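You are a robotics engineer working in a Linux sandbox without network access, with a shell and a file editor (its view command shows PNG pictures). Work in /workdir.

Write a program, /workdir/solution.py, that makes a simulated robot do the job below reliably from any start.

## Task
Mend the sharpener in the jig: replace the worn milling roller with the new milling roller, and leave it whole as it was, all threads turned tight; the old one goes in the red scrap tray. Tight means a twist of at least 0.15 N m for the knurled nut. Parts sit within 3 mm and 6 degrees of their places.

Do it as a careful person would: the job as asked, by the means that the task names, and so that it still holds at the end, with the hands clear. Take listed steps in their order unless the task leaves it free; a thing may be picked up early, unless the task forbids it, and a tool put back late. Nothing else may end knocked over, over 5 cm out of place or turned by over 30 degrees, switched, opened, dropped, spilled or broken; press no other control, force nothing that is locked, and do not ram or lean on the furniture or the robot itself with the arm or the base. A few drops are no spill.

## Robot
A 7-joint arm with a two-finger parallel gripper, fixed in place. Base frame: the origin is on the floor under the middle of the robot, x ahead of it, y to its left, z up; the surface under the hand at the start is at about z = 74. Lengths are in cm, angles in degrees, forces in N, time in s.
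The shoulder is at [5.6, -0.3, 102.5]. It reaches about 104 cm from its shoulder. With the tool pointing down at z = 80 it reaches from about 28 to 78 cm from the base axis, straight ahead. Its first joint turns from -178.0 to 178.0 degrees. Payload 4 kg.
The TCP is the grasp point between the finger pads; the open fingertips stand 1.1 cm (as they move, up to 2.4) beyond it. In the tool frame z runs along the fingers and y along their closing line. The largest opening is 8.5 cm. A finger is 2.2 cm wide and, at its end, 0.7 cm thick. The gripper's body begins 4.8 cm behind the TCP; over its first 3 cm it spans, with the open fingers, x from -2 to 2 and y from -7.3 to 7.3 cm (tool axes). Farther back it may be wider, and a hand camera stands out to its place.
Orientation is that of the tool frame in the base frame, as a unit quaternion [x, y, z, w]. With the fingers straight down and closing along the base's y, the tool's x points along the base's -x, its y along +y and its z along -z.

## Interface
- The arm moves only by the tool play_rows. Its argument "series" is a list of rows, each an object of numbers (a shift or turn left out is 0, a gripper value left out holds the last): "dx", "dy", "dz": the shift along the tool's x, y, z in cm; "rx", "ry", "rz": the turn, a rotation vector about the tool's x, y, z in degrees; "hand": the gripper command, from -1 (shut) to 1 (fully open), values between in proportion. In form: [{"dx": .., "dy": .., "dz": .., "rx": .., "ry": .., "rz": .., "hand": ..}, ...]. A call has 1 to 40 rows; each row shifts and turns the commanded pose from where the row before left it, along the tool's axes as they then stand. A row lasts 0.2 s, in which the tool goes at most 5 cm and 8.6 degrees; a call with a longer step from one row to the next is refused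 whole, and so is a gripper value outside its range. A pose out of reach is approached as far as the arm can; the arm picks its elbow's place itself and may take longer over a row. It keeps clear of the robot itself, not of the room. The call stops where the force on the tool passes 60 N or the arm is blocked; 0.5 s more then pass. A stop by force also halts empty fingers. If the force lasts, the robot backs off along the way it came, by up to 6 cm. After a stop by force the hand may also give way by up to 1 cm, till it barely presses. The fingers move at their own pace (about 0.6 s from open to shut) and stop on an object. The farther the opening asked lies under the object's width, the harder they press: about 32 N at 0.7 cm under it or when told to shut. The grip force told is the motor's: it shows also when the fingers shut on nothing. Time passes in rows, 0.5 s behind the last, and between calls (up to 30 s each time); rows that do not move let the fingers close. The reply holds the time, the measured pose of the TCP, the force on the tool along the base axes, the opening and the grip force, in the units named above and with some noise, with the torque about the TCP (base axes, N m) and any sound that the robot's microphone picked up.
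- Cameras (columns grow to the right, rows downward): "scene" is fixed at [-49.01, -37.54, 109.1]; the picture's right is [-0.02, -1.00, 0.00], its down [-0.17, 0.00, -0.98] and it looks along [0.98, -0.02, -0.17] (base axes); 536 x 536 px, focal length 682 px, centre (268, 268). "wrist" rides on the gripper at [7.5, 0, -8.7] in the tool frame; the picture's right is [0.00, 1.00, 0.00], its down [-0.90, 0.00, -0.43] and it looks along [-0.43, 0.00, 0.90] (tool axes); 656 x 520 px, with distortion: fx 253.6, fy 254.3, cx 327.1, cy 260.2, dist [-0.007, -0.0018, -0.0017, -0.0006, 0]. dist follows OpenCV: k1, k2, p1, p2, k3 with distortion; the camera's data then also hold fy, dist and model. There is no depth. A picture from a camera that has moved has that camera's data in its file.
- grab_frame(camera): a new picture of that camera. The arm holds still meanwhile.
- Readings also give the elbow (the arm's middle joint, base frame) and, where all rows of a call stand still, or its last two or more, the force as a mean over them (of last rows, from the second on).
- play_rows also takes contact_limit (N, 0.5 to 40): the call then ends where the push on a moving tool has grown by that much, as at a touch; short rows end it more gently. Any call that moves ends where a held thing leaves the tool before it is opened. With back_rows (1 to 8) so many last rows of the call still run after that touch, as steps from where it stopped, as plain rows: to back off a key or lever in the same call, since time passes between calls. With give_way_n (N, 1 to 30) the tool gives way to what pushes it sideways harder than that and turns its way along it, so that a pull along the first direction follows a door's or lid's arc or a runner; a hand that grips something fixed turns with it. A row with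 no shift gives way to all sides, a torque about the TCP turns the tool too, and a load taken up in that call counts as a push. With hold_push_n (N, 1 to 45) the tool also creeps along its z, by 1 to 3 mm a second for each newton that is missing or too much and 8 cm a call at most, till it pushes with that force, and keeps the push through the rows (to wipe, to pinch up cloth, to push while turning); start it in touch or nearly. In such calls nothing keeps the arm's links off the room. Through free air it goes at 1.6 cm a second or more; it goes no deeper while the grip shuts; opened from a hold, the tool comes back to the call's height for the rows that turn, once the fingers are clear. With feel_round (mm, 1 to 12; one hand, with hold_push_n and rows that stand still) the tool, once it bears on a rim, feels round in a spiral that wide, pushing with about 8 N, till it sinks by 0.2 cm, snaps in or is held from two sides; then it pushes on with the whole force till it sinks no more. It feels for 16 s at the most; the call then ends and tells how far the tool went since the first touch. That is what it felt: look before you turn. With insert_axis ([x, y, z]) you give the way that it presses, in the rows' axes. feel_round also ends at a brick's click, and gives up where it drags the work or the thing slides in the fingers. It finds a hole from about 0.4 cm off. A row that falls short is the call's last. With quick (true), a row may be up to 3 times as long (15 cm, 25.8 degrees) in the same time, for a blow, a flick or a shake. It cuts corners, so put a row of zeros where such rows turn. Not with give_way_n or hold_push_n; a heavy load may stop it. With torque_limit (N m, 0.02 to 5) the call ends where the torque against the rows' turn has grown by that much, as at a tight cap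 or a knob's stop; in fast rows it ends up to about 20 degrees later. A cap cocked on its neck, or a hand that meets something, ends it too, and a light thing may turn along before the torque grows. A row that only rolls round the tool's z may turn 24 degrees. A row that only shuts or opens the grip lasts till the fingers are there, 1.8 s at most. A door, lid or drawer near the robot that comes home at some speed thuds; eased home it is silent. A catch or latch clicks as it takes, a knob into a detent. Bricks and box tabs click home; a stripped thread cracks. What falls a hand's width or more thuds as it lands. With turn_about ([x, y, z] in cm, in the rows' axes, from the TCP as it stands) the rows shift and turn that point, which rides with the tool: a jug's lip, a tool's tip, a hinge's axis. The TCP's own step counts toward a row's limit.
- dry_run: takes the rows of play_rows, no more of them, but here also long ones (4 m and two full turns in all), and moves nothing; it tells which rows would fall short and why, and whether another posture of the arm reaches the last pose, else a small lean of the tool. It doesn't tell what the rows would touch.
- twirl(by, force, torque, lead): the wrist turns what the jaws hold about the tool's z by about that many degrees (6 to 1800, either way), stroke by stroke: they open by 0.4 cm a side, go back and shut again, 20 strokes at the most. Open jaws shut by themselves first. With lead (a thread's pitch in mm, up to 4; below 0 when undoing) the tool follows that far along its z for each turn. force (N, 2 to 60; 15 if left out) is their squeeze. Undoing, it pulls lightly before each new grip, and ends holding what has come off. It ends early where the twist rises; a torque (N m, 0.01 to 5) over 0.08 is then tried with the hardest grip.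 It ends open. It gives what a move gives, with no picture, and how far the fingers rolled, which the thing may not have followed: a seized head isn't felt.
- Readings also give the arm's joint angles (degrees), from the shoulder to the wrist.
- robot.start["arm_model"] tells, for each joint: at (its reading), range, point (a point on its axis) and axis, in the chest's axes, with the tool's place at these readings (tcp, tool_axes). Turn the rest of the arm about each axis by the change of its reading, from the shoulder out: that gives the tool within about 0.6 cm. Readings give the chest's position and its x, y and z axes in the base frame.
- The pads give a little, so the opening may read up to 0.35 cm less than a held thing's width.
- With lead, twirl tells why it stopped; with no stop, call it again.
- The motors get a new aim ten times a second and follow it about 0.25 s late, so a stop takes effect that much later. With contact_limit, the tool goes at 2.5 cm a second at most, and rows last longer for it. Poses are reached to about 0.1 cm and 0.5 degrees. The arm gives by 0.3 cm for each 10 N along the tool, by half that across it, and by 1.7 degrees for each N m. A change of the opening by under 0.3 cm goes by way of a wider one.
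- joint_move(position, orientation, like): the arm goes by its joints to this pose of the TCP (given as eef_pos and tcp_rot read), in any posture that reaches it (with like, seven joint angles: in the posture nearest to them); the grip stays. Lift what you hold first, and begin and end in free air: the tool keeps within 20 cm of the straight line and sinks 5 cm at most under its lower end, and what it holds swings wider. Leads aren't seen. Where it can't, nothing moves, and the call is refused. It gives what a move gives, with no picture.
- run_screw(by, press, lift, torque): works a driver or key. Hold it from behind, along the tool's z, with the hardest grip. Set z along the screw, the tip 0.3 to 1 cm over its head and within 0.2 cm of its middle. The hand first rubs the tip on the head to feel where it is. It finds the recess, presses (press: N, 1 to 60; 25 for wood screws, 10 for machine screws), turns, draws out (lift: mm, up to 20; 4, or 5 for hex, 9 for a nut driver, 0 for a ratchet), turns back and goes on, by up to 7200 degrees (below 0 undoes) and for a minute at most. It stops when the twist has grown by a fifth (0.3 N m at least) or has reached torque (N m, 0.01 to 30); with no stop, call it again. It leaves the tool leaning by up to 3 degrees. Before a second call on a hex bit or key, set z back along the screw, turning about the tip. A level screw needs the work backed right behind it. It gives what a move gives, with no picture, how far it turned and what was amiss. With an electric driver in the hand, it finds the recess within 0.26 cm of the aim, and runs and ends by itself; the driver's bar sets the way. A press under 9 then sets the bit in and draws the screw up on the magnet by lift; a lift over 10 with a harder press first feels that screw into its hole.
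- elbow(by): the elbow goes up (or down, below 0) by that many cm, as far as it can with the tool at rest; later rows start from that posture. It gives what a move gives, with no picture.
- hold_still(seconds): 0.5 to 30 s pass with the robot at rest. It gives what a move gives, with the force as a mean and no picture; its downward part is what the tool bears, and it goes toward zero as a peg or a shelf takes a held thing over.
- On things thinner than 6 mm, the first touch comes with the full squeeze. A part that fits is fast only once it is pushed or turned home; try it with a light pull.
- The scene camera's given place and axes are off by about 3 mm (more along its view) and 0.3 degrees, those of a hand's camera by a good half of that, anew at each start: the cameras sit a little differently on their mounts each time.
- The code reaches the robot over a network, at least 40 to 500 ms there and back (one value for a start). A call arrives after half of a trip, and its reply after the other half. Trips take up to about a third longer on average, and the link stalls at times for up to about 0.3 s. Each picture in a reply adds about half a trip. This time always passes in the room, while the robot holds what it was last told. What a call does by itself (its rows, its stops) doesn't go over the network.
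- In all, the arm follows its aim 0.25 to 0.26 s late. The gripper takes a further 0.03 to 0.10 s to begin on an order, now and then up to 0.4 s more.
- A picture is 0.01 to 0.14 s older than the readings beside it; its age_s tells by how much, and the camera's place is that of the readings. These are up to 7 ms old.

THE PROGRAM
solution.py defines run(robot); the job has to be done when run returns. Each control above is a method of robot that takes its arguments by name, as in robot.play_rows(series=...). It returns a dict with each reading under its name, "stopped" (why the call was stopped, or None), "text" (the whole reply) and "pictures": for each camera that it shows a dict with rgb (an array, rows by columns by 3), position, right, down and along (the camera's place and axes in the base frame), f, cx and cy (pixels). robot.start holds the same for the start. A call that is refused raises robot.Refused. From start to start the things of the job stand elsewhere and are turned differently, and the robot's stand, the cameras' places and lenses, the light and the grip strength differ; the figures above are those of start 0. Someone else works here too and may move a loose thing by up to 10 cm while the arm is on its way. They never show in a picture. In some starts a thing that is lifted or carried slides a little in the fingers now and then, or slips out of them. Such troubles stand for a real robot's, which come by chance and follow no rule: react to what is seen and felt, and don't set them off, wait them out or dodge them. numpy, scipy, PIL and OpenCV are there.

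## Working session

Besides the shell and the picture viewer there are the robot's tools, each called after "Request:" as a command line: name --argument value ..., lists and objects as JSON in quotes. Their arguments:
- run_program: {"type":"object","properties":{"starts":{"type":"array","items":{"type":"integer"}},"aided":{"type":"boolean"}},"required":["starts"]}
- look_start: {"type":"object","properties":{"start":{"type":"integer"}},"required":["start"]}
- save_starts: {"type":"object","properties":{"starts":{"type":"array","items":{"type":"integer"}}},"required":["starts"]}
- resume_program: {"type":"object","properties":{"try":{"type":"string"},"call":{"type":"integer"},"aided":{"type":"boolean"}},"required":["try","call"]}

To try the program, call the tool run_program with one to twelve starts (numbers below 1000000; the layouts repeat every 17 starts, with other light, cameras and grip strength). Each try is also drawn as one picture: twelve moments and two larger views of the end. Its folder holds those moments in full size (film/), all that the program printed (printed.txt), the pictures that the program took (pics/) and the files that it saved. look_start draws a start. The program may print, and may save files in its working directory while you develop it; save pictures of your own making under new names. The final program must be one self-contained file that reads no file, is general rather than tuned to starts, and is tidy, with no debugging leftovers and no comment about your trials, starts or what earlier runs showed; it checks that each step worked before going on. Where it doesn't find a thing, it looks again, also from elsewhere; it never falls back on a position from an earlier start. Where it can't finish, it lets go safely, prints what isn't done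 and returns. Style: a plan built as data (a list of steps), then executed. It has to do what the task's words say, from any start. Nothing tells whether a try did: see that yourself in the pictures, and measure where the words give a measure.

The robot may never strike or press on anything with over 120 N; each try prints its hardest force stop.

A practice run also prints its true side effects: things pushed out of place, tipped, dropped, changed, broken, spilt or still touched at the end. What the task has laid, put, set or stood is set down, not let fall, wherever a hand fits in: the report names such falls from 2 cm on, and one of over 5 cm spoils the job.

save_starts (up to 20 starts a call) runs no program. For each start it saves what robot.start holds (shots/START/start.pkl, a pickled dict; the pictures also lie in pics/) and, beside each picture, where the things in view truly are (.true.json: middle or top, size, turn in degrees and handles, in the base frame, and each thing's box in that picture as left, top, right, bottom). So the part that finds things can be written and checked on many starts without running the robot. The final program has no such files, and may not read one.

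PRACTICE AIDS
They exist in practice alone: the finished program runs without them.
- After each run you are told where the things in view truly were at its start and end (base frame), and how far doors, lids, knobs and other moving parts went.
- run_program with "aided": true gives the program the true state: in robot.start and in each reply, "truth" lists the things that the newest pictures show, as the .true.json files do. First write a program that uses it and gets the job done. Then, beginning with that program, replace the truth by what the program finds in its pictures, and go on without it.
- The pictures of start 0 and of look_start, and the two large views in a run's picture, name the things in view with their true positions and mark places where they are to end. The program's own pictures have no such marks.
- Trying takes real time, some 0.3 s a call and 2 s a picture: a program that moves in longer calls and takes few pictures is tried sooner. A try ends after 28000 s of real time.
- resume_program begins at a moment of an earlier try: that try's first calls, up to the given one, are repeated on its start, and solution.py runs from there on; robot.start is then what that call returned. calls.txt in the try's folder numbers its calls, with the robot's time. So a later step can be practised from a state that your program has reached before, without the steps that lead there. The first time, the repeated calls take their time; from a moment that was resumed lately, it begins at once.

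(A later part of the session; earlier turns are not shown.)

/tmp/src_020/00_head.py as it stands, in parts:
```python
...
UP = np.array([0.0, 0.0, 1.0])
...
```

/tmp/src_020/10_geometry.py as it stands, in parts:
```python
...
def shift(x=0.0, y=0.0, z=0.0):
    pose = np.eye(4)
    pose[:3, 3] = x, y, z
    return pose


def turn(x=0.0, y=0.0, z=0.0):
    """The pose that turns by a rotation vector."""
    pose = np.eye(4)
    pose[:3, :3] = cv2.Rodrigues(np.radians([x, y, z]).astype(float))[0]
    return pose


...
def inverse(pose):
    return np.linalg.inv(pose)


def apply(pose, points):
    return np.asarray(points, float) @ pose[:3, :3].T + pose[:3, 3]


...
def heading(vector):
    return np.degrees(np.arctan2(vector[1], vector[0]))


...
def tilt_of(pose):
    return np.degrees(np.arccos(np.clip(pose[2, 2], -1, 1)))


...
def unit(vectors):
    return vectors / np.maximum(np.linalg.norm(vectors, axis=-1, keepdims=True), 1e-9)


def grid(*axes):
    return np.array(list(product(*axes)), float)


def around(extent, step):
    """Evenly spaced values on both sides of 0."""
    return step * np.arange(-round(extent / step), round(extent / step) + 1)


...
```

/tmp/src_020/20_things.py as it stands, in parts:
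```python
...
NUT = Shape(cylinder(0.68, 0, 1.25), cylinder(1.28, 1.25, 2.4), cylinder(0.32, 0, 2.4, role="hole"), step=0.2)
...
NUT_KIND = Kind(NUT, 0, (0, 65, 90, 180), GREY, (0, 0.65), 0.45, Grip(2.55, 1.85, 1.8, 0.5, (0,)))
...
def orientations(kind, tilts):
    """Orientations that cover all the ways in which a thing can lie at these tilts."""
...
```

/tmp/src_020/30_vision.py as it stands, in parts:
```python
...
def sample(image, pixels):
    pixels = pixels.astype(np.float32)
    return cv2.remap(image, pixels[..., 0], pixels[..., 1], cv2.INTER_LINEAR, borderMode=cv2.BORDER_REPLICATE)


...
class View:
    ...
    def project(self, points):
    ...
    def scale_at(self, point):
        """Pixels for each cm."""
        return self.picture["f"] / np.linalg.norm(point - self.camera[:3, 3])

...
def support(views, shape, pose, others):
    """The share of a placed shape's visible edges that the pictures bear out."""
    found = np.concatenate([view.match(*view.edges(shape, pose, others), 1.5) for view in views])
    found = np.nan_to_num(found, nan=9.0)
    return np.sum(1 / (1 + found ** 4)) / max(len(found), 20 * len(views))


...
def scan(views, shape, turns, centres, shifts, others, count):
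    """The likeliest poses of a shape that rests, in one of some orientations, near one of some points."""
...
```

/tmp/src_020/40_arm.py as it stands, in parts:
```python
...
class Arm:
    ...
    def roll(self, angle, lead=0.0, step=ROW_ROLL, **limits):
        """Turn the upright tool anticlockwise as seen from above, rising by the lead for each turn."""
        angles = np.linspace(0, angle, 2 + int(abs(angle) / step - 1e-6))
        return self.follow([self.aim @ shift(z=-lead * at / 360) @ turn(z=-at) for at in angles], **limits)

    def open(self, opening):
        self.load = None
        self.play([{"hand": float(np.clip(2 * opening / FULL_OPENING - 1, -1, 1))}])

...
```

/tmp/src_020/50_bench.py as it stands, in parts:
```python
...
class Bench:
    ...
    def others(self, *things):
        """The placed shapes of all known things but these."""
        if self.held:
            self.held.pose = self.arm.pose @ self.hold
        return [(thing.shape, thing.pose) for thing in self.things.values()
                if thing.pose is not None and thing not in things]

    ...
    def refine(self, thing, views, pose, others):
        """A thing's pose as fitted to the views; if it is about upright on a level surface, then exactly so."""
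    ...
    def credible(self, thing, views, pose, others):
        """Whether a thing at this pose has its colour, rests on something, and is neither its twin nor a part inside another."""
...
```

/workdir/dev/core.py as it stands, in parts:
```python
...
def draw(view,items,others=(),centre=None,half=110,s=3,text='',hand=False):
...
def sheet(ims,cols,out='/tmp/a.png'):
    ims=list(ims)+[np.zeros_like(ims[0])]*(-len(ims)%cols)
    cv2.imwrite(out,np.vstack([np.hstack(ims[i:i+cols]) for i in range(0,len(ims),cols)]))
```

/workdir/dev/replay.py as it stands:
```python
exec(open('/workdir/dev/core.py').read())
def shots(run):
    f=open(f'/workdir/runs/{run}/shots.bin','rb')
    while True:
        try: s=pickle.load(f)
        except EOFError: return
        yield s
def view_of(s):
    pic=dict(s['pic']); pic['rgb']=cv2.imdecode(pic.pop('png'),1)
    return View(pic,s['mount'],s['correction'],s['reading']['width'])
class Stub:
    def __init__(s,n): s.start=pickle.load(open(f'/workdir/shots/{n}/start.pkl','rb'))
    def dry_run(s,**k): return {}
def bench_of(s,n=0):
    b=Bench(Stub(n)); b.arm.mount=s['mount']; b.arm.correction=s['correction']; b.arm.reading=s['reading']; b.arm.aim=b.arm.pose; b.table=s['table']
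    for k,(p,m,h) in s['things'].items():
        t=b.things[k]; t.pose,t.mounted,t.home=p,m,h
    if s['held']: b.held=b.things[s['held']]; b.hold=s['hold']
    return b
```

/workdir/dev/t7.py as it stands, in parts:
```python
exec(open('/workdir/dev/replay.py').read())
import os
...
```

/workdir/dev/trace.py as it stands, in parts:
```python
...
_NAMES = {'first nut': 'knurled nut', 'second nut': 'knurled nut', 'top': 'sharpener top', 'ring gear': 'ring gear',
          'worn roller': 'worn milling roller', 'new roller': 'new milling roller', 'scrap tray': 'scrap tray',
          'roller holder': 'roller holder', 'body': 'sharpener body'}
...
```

View /tmp/a.png

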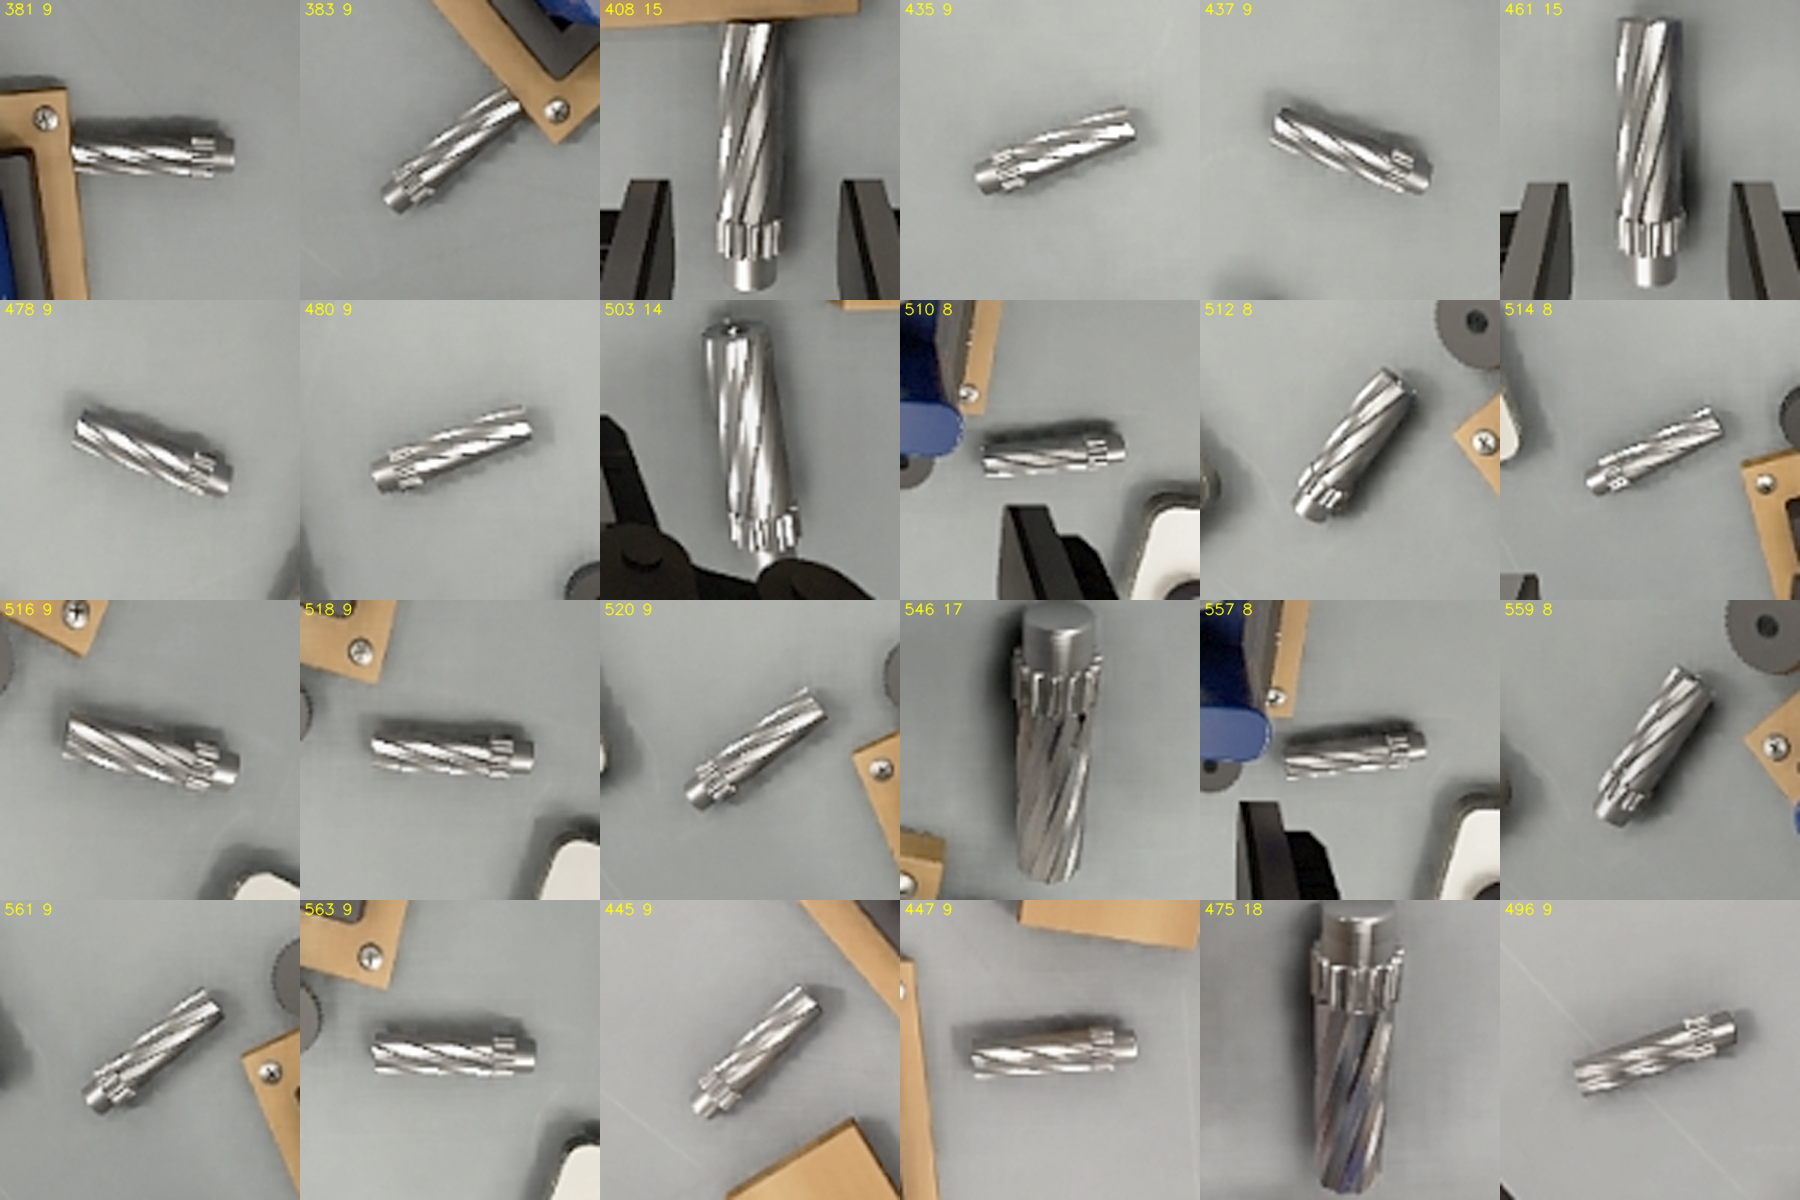

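```bash
cd /workdir; cat > dev/t9.py <<'E'
exec(open('/workdir/dev/replay.py').read())
data=[]
for run,a,b_ in (('020_start3',381,563),('020_start15',445,543)):
    for s in shots(run):
        if a<=s['n']<=b_ and s['cam']=='wrist':
            t=[t for t in s['truth'] or [] if t['name']=='new milling roller' and 'centre' in t]
            if not t or s['held']: continue
            data.append((run,s,t[0]))
pickle.dump(data,open('/tmp/roll.pkl','wb'))
ims=[]
for k,(run,s,t) in enumerate(data[:28]):
    v=view_of(s); P=shift(*t['centre'])@turn(z=t['yaw'])@turn(y=90)@shift(z=-2.9)
    eye=apply(inverse(P),v.camera[:3,3]); h=heading(eye)
    zs=np.arange(-1.5,7.3,0.025); an=np.radians(h+np.linspace(-50,50,41)); N=41
    pts=np.stack([np.broadcast_to(0.62*np.cos(an),(len(zs),N)),np.broadcast_to(0.62*np.sin(an),(len(zs),N)),np.broadcast_to(zs[:,None],(len(zs),N))],-1)
    W=apply(P,pts); px=v.project(W); d=unit(v.project(W+0.05*P[:3,2])-px)
    dx,dy=sample(v.dx,px).mean(-1),sample(v.dy,px).mean(-1)
    im=np.full((130,len(zs),3),255,np.uint8); im[:N]=sample(v.colour,px).transpose(1,0,2)[...,::-1]
    for z in (0,4.2,5,5.8): cv2.line(im,(int((z+1.5)*40),N),(int((z+1.5)*40),130),(180,180,180))
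    for y,c in ((np.abs(dx*d[...,0]+dy*d[...,1]).mean(1),(0,0,255)),(np.abs(dx*d[...,1]-dy*d[...,0]).mean(1),(255,0,0))):
        cv2.polylines(im,[np.c_[np.arange(len(zs)),129-y*500].astype(np.int32)],False,c)
    cv2.putText(im,'%d %.0f'%(s['n'],v.scale_at(P[:3,3])),(2,60),0,0.4,(0,0,0)); ims.append(im)
sheet(ims,4)
E
python dev/t9.py
```

```text
(no output)
```

View /tmp/a.png

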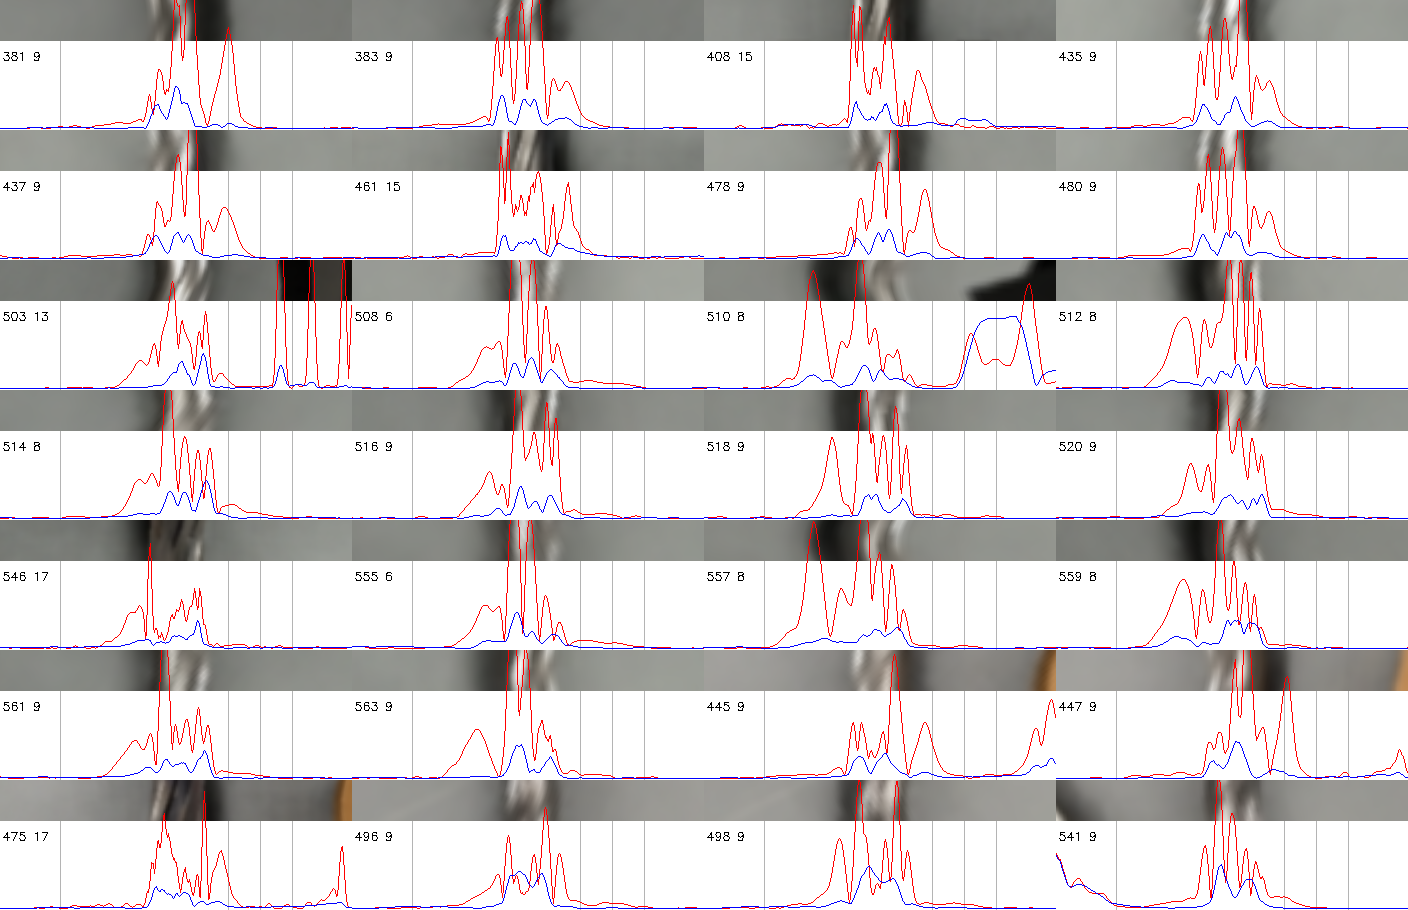

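```bash
cd /workdir; sed -i "s/turn(z=t\['yaw'\])/turn(z=t['yaw']-90)/" dev/t9.py; python dev/t9.py
```

```text
(no output)
```

View /tmp/a.png

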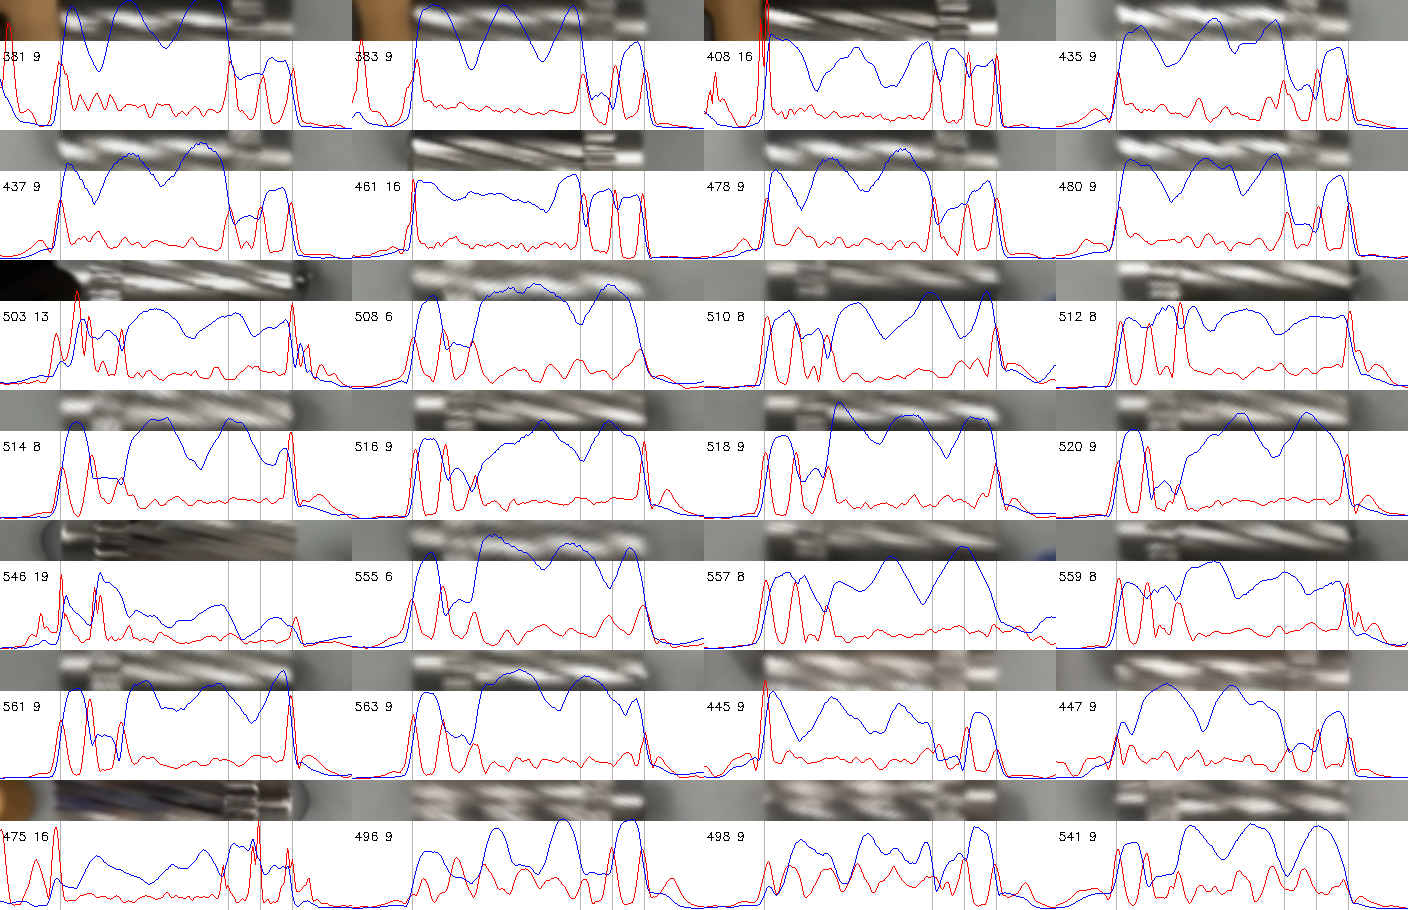

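```bash
cd /workdir; for r in 11 13 16; do echo == $r; grep -n "DROP\|SEARCH\|recognise\|rate \|!!" runs/020_start$r/log.txt | awk -F: '{print $2}' | sed 's/  */ /g' | cut -c1-200 > /tmp/l$r.txt; n=$(grep -n "got at" /tmp/l$r.txt | head -1 | cut -d: -f1); sed -n "$((n-26)),$((n))p" /tmp/l$r.txt; done
```

```text
== 11
 291 626.8 rate scrap tray 2 views 4 guesses [0.7 0.7 0.68 0.42] [ 29.74 -63.62 73.99] t0.0 y45.1 tone [0.55 0.3 ] ERR [ 0.04 -0.02 -0.06] true tilt 0 dyaw 0.1
 291 626.8 recognise scrap tray True cpu 1.1
 295 633.2 rate worn roller 2 views 1 guesses [0.75] [ 29.85 -63.59 74.39] t0.0 y-58.5 tone [0.83 0.25] ERR [ 0.05 0.01 -0.01] true tilt 0
 295 633.2 recognise worn roller True cpu 0.2
 305 650.5 rate roller holder 2 views 1 guesses [0.76] [ 25.2 -47.3 73.99] t0.0 y74.4 tone [0.39 0.99] ERR [ 0. -0.1 -0.01] true tilt 0 dyaw 0.4
 305 650.5 recognise roller holder True cpu 0.1
 309 656.0 rate new roller 2 views 1 guesses [0.64] [ 25.23 -47.19 75.39] t0.0 y76.2 tone [0.13 0.9 ] ERR [ 0.03 0.01 -0.01] true tilt 0
 309 656.0 rate new roller 2 views 10 guesses [0.64 0.49 0.25] [ 25.22 -47.19 75.39] t0.0 y1.0 tone [0.13 0.89] ERR [ 0.02 0.01 -0.01] true tilt 0
 309 656.0 recognise new roller True cpu 1.8
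 314 670.2 rate new roller 3 views 1 guesses [0.57] [ 25.27 -47.22 75.39] t0.0 y-33.0 tone [0.16 0.74] ERR [ 0.07 -0.02 -0.01] true tilt 0
 321 687.1 DROP new roller at [ 1.14 -2.08 12.02]
 323 689.1 !! put Trouble('dropped')
 335 707.0 rate new roller 2 views 1 guesses []
 335 707.0 rate new roller 2 views 10 guesses [0.33 0.25] [ 37.76 -42.84 76.84] t5.5 y0.2 tone [0.14 0.39] ERR [ 0.01 4.28 -2.98] true tilt 33
 335 707.0 recognise new roller False cpu 2.9
 335 707.0 SEARCH new roller [ 37.35 -44.61 88.98]
 337 712.6 rate new roller 1 views 10 guesses [0.54 0.33 0.32 0.32 0.31 0.31 0.23] [ 45.95 -61.97 74.72] t90.0 y-54.2 tone [0.1 1.14] ERR [ 10.3 -13.27 -7.98] true tilt 33
 341 722.4 rate new roller 2 views 1 guesses [0.47] [ 45.99 -61.64 74.69] t86.6 y-46.6 tone [0.11 1.19] ERR [ 10.25 -12.83 -7.84] true tilt 33
 341 722.4 rate new roller 2 views 4 guesses [0.34 0.32 0.32 0.3 ] [ 47.97 -59.21 75.08] t92.8 y-55.0 tone [0.11 1.08] ERR [ 7.7 -14.01 -7.76] true tilt 33
 341 722.4 recognise new roller True cpu 0.8
 374 761.8 rate new roller 2 views 1 guesses [0.] [ 43.25 -56.5 74.69] t86.6 y38.8 tone [0.05 0.77] ERR [ 7.51 -7.68 -7.84] true tilt 33
 374 761.8 rate new roller 2 views 4 guesses [0.43 0.16 0. ] [ 41.25 -51.2 79.79] t169.4 y-179.7 tone [0.36 0.55] ERR [ 3.27 -3.66 -5.76] true tilt 33
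 374 761.8 recognise new roller True cpu 0.9
 378 768.1 rate new roller 2 views 1 guesses [0.52] [ 40.71 -51.07 79.86] t174.8 y-178.4 tone [0.42 0.49] ERR [ 2.45 -4.01 -5.72] true tilt 33
 378 768.1 rate new roller 2 views 10 guesses [0.55 0.45 0.33] [ 41.73 -49.49 75.42] t97.9 y-55.2 tone [0.42 0.5 ] ERR [ 1.7 -4.52 -7.68] true tilt 33
 378 768.1 recognise new roller True cpu 2.8
 592 768.1 !! drag Trouble("the new roller can't be got at where it lies")
== 13
 34 85.2 rate roller holder 1 views 10 guesses [0.84 0.83 0.51] [ 31.78 -53.25 74. ] t0.0 y55.5 tone [0.42 0.72] ERR [-0.02 0.15 0. ] true tilt 0 dyaw 0.5
 38 93.4 rate roller holder 2 views 1 guesses [0.95] [ 31.79 -53.27 74. ] t0.0 y55.5 tone [0.42 0.96] ERR [-0.01 0.13 0. ] true tilt 0 dyaw 0.5
 38 93.4 recognise roller holder True cpu 0.1
 91 219.6 DROP first nut at [-3.93 0.09 15.7 ]
 93 221.6 !! put Trouble('dropped')
 101 233.7 rate first nut 2 views 1 guesses []
 101 233.7 rate first nut 2 views 10 guesses [0.7 0.7 0.69 0.68 0.68 0.67] [ 49.54 -49.23 87.69] t7.2 y1.3 tone [0.18 0.1 ] ERR [-0.01 0.13 -0.02] true tilt 0
 101 233.7 recognise first nut True cpu 3.4
 126 290.6 rate first nut 2 views 1 guesses [0.81] [ 59.21 -28.03 74. ] t0.0 y105.4 tone [0.13 0.38] ERR [ 0.01 -0.03 0. ] true tilt 0
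 126 290.6 recognise first nut True cpu 0.1
 175 424.4 DROP second nut at [-6.56 -0.62 15.57]
 177 426.4 !! put Trouble('dropped')
 185 438.5 rate second nut 2 views 1 guesses []
 185 438.5 rate second nut 2 views 10 guesses []
 185 438.5 recognise second nut False cpu 2.8
 185 438.5 SEARCH second nut [ 50.83 -47.19 90.74]
 187 444.2 rate second nut 1 views 10 guesses [0.58 0.47 0.46 0.37 0.37 0.34 0.32] [ 66. -73.9 75.28] t90.0 y-59.4 tone [-0.12 0.23] ERR [-11.23 -45.11 0.08] true tilt 180
 191 455.4 rate second nut 2 views 1 guesses [0.07] [ 66.41 -74.05 75.68] t100.2 y-76.9 tone [0.07 0.42] ERR [-10.78 -45.29 0.27] true tilt 180
 191 455.4 rate second nut 2 views 4 guesses [0.37] [ 65.98 -72.42 75.77] t91.2 y-45.2 tone [-0.18 0.21] ERR [-11.06 -43.88 0.54] true tilt 180
 191 455.4 recognise second nut False cpu 1.4
 195 463.1 rate second nut 2 views 1 guesses []
 195 463.1 rate second nut 2 views 4 guesses []
 195 463.1 recognise second nut False cpu 1.1
 199 470.6 rate second nut 2 views 0 guesses []
 199 470.6 rate second nut 2 views 10 guesses [0.57 0.49 0.48] [ 46.5 -52.17 86.07] t5.0 y0.2 tone [-0.02 0.27] ERR [-12.65 -24.26 12.07] true tilt 0
 199 470.6 recognise second nut True cpu 3.0
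 744 470.6 !! drag Trouble("the second nut can't be got at where it lies")
== 16
 465 984.7 !! put Trouble('dropped')
 477 1002.6 rate second nut 2 views 1 guesses [0.26] [ 41.48 -57.23 89.05] t9.9 y16.9 tone [0.22 0.1 ] ERR [0.07 0.15 1.94] true tilt 0
 477 1002.6 rate second nut 2 views 10 guesses [0.77 0.76 0.75 0.74 0.72 0.72] [ 41.49 -57.09 87.04] t0.4 y0.6 tone [0.24 0.09] ERR [-0.02 0.11 -0.06] true tilt 0
 477 1002.6 recognise second nut True cpu 2.4
 481 1009.0 rate second nut 3 views 1 guesses [0.73] [ 41.53 -57.14 87.08] t1.4 y-138.9 tone [0.22 0.07] ERR [ 0. 0.08 -0.02] true tilt 0
 503 1040.7 rate second nut 2 views 1 guesses [0.88] [ 40.32 -58.58 87.71] t0.6 y-132.1 tone [0.25 0.06] ERR [0.02 0.03 0.01] true tilt 0
 503 1040.7 recognise second nut True cpu 0.1
 513 1056.8 rate first nut 2 views 1 guesses [0.85] [ 55.44 -31.51 73.99] t0.0 y105.3 tone [0.2 0.33] ERR [ 0.04 0.09 -0.01] true tilt 0
 513 1056.8 recognise first nut True cpu 0.1
 517 1071.1 rate first nut 3 views 1 guesses [0.81] [ 55.45 -31.53 73.99] t0.0 y47.0 tone [0.2 0.26] ERR [ 0.05 0.07 -0.01] true tilt 0
 525 1088.7 DROP first nut at [-11.84 -2.84 5.66]
 527 1090.6 !! put Trouble('dropped')
 540 1109.6 rate first nut 2 views 1 guesses []
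 540 1109.6 rate first nut 2 views 4 guesses []
 540 1109.6 recognise first nut False cpu 1.2
 540 1109.6 SEARCH first nut [ 49.36 -45.29 80.84]
 542 1113.5 rate first nut 1 views 10 guesses [0.46 0.4 0.38] [ 61.6 -62.27 75.27] t90.0 y-64.0 tone [0.22 0.32] ERR [ 22.38 -3.14 -13.63] true tilt 0
 546 1124.8 rate first nut 2 views 1 guesses []
 546 1124.8 rate first nut 2 views 4 guesses []
 546 1124.8 recognise first nut False cpu 1.3
 550 1132.1 rate first nut 2 views 1 guesses [0.38] [ 36.12 -47.29 73.99] t0.0 y0.8 tone [0.21 0.24] ERR [ 0.42 0.01 -0.01] true tilt 90
 550 1132.1 rate first nut 2 views 4 guesses [0.33 0.3 ] [ 37.04 -47.69 75.37] t92.4 y177.2 tone [0.23 0.17] ERR [ 0.15 -0.22 0.12] true tilt 90
 550 1132.1 recognise first nut False cpu 1.7
 554 1139.4 rate first nut 2 views 0 guesses []
 554 1139.4 rate first nut 2 views 10 guesses [0.6] [ 42.37 -55.99 86.53] t25.2 y1.9 tone [0.01 0.35] ERR [ 2.55 2.79 -1.29] true tilt 0
 554 1139.4 recognise first nut True cpu 2.8
 610 1139.4 !! drag Trouble("the first nut can't be got at where it lies")
```

```bash
cd /workdir; cat > dev/t10.py <<'E'
exec(open('/workdir/dev/replay.py').read())
ims=[]
def show(run,ns,c,half=50):
    for s in shots(run):
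        if s['n'] in ns and s['cam']=='wrist': v=view_of(s); ims.append(draw(v,[],centre=np.array(c),half=half,s=3,text='%s %d'%(run[4:],s['n'])))
show('020_start13',(187,),[76.2,-29.4,75]); show('020_start13',(187,),[66,-73.9,75]); show('020_start13',(197,199),[46.5,-52.17,87])
show('020_start16',(538,540,542,548,550),[35.7,-47.3,75.3]); show('020_start16',(552,554),[42.37,-55.99,87.5])
show('020_start11',(333,335),[35.7,-48.7,82.6]); show('020_start11',(337,339,341),[45.95,-61.97,74.7]);show('020_start11',(376,378),[41.7,-49.5,76])
sheet(ims,6)
E
python dev/t10.py
```

```text
(no output)
```

View /tmp/a.png

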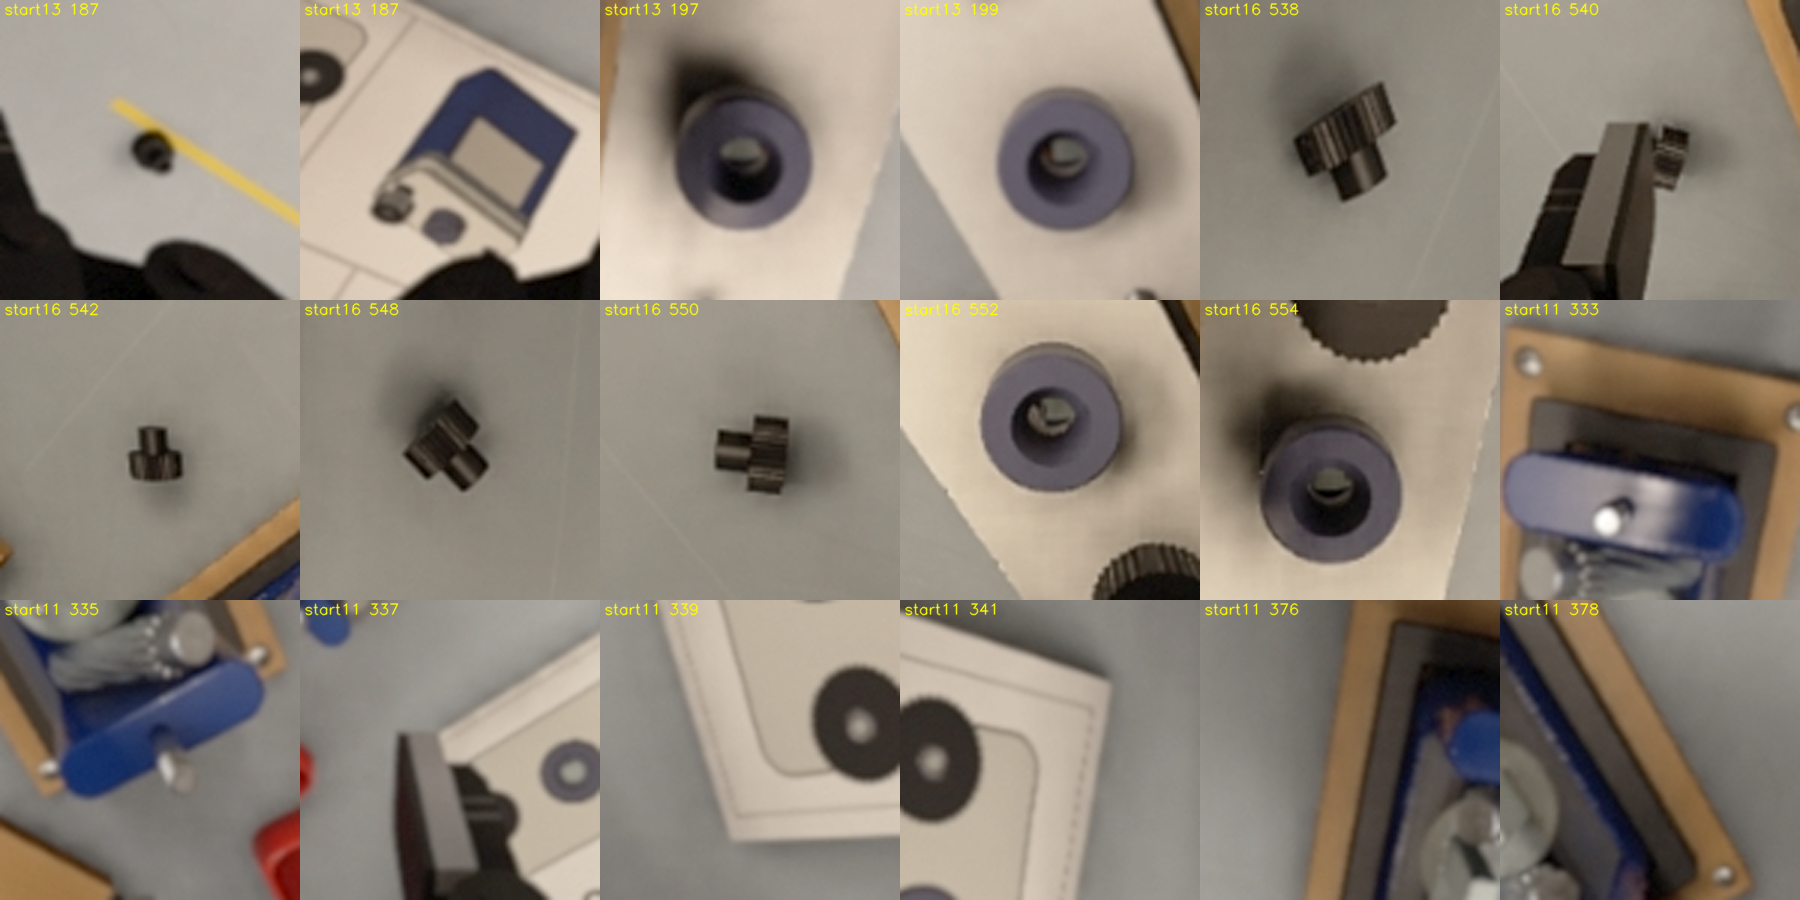

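```bash
cd /workdir; cat > dev/t11.py <<'E'
exec(open('/workdir/dev/replay.py').read())
S={s['n']:s for s in shots('020_start16') if s['n'] in (542,548,550)}
b=bench_of(S[550],16); views=[view_of(S[548]),view_of(S[550])]; nut=b.things['first nut']; others=b.others(nut)
print([t for t in S[550]['truth'] if 'nut' in t['name']])
flat=np.array([36.12,-47.29,b.table])
gs=scan(views,NUT,orientations(NUT_KIND,NUT_KIND.rests),[flat],grid(around(5,0.33),around(5,0.33),[0]),others,30)
ims=[]
for k,g in enumerate(gs):
    p=b.refine(nut,views,g,others)
    print(k,apply(g,NUT.middle),'%.0f %.0f'%(tilt_of(g),heading(g[:3,2])),'->',apply(p,NUT.middle),'%.0f %.0f'%(tilt_of(p),heading(p[:3,2])),'%.2f'%support(views,NUT,p,others),b.credible(nut,views,p,others))
    if k<6: ims+=[draw(v,[(NUT,p)],centre=flat+UP,half=25,s=6) for v in views]
sheet(ims,6)
E
python dev/t11.py
```

```text
[{'name': 'knurled nut', 'centre': [35.7, -47.3, 75.2], 'size': [2.6, 2.5, 2.4], 'yaw': -174.0, 'tilt': 90, 'foot_top_z': [73.5, 77.0]}, {'name': 'knurled nut', 'centre': [40.3, -58.6, 88.9], 'size': [2.6, 2.5, 2.4], 'yaw': 9.0, 'tilt': 0, 'foot_top_z': [87.7, 90.1]}]
0 [ 41.07 -52.24  75.27] 90 -51 -> [ 40.98 -52.27  75.25] 81 -44 0.82 False
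1 [ 41.07 -52.24  75.27] 90 129 -> [ 41.12 -52.1   75.4 ] 97 136 0.69 False
2 [ 36.12 -47.62  75.13] 65 180 -> [ 36.07 -47.57  75.27] 70 171 0.44 True
3 [ 35.46 -47.29  75.27] 90 26 -> [ 35.47 -47.6   75.27] 88 28 0.38 True
4 [ 35.46 -47.62  75.13] 65 30 -> [ 35.44 -47.59  75.2 ] 74 24 0.45 True
5 [ 35.79 -48.28  75.19] 180 0 -> [ 35.78 -48.16  75.34] 175 148 0.32 True
6 [ 35.79 -47.62  75.27] 90 180 -> [ 35.84 -47.53  75.33] 93 170 0.33 True
7 [ 35.79 -47.29  75.19] 0 0 -> [ 35.7  -47.61  75.41] 11 30 0.40 True
8 [ 35.79 -47.29  75.27] 90 -77 -> [ 35.68 -47.24  75.28] 91 -83 0.73 True
9 [ 35.79 -47.95  75.13] 65 -150 -> [ 35.98 -48.22  75.29] 76 -157 0.39 True
10 [ 35.13 -46.96  75.13] 65 0 -> [ 35.36 -47.63  75.34] 66 23 0.45 True
11 [ 35.46 -47.62  75.13] 65 -90 -> [ 35.69 -47.31  75.26] 86 -82 0.69 True
12 [ 35.46 -47.95  75.13] 65 60 -> [ 35.45 -47.72  75.23] 55 51 0.30 True
13 [ 35.46 -47.29  75.27] 90 -154 -> [ 35.42 -47.42  75.45] 99 -153 0.26 True
14 [ 35.79 -47.62  75.27] 90 154 -> [ 35.86 -47.6   75.3 ] 92 164 0.35 True
15 [ 35.13 -47.29  75.27] 90 0 -> [ 35.04 -47.34  75.36] 95 2 0.39 True
16 [ 35.46 -47.29  75.27] 90 103 -> [ 35.6  -47.36  75.48] 91 98 0.40 True
17 [ 35.13 -47.95  75.13] 65 -60 -> [ 35.59 -47.61  75.27] 88 -65 0.38 True
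18 [ 41.07 -52.24  75.27] 90 -26 -> [ 40.83 -52.43  75.24] 81 -44 0.79 False
19 [ 35.46 -46.96  75.13] 65 -30 -> [ 35.3  -47.14  75.22] 57 -25 0.29 True
20 [ 36.12 -47.95  75.13] 65 150 -> [ 36.17 -47.62  75.44] 53 161 0.43 True
21 [ 35.79 -47.62  75.27] 90 51 -> [ 35.77 -47.75  75.49] 96 58 0.32 True
22 [ 35.79 -49.6   75.13] 65 90 -> [ 35.96 -49.61  75.25] 83 98 0.30 True
23 [ 35.79 -47.29  75.13] 65 -120 -> [ 36.04 -47.28  75.16] 61 -118 0.28 True
24 [ 35.79 -47.95  75.13] 65 120 -> [ 35.85 -47.73  75.24] 54 127 0.33 True
25 [ 35.46 -47.29  75.27] 90 -103 -> [ 35.68 -47.25  75.28] 91 -83 0.70 True
26 [ 36.12 -47.62  75.27] 90 -129 -> [ 35.94 -47.64  75.27] 86 -112 0.22 True
27 [ 35.79 -47.29  75.27] 90 77 -> [ 35.61 -47.27  75.49] 87 96 0.49 True
```

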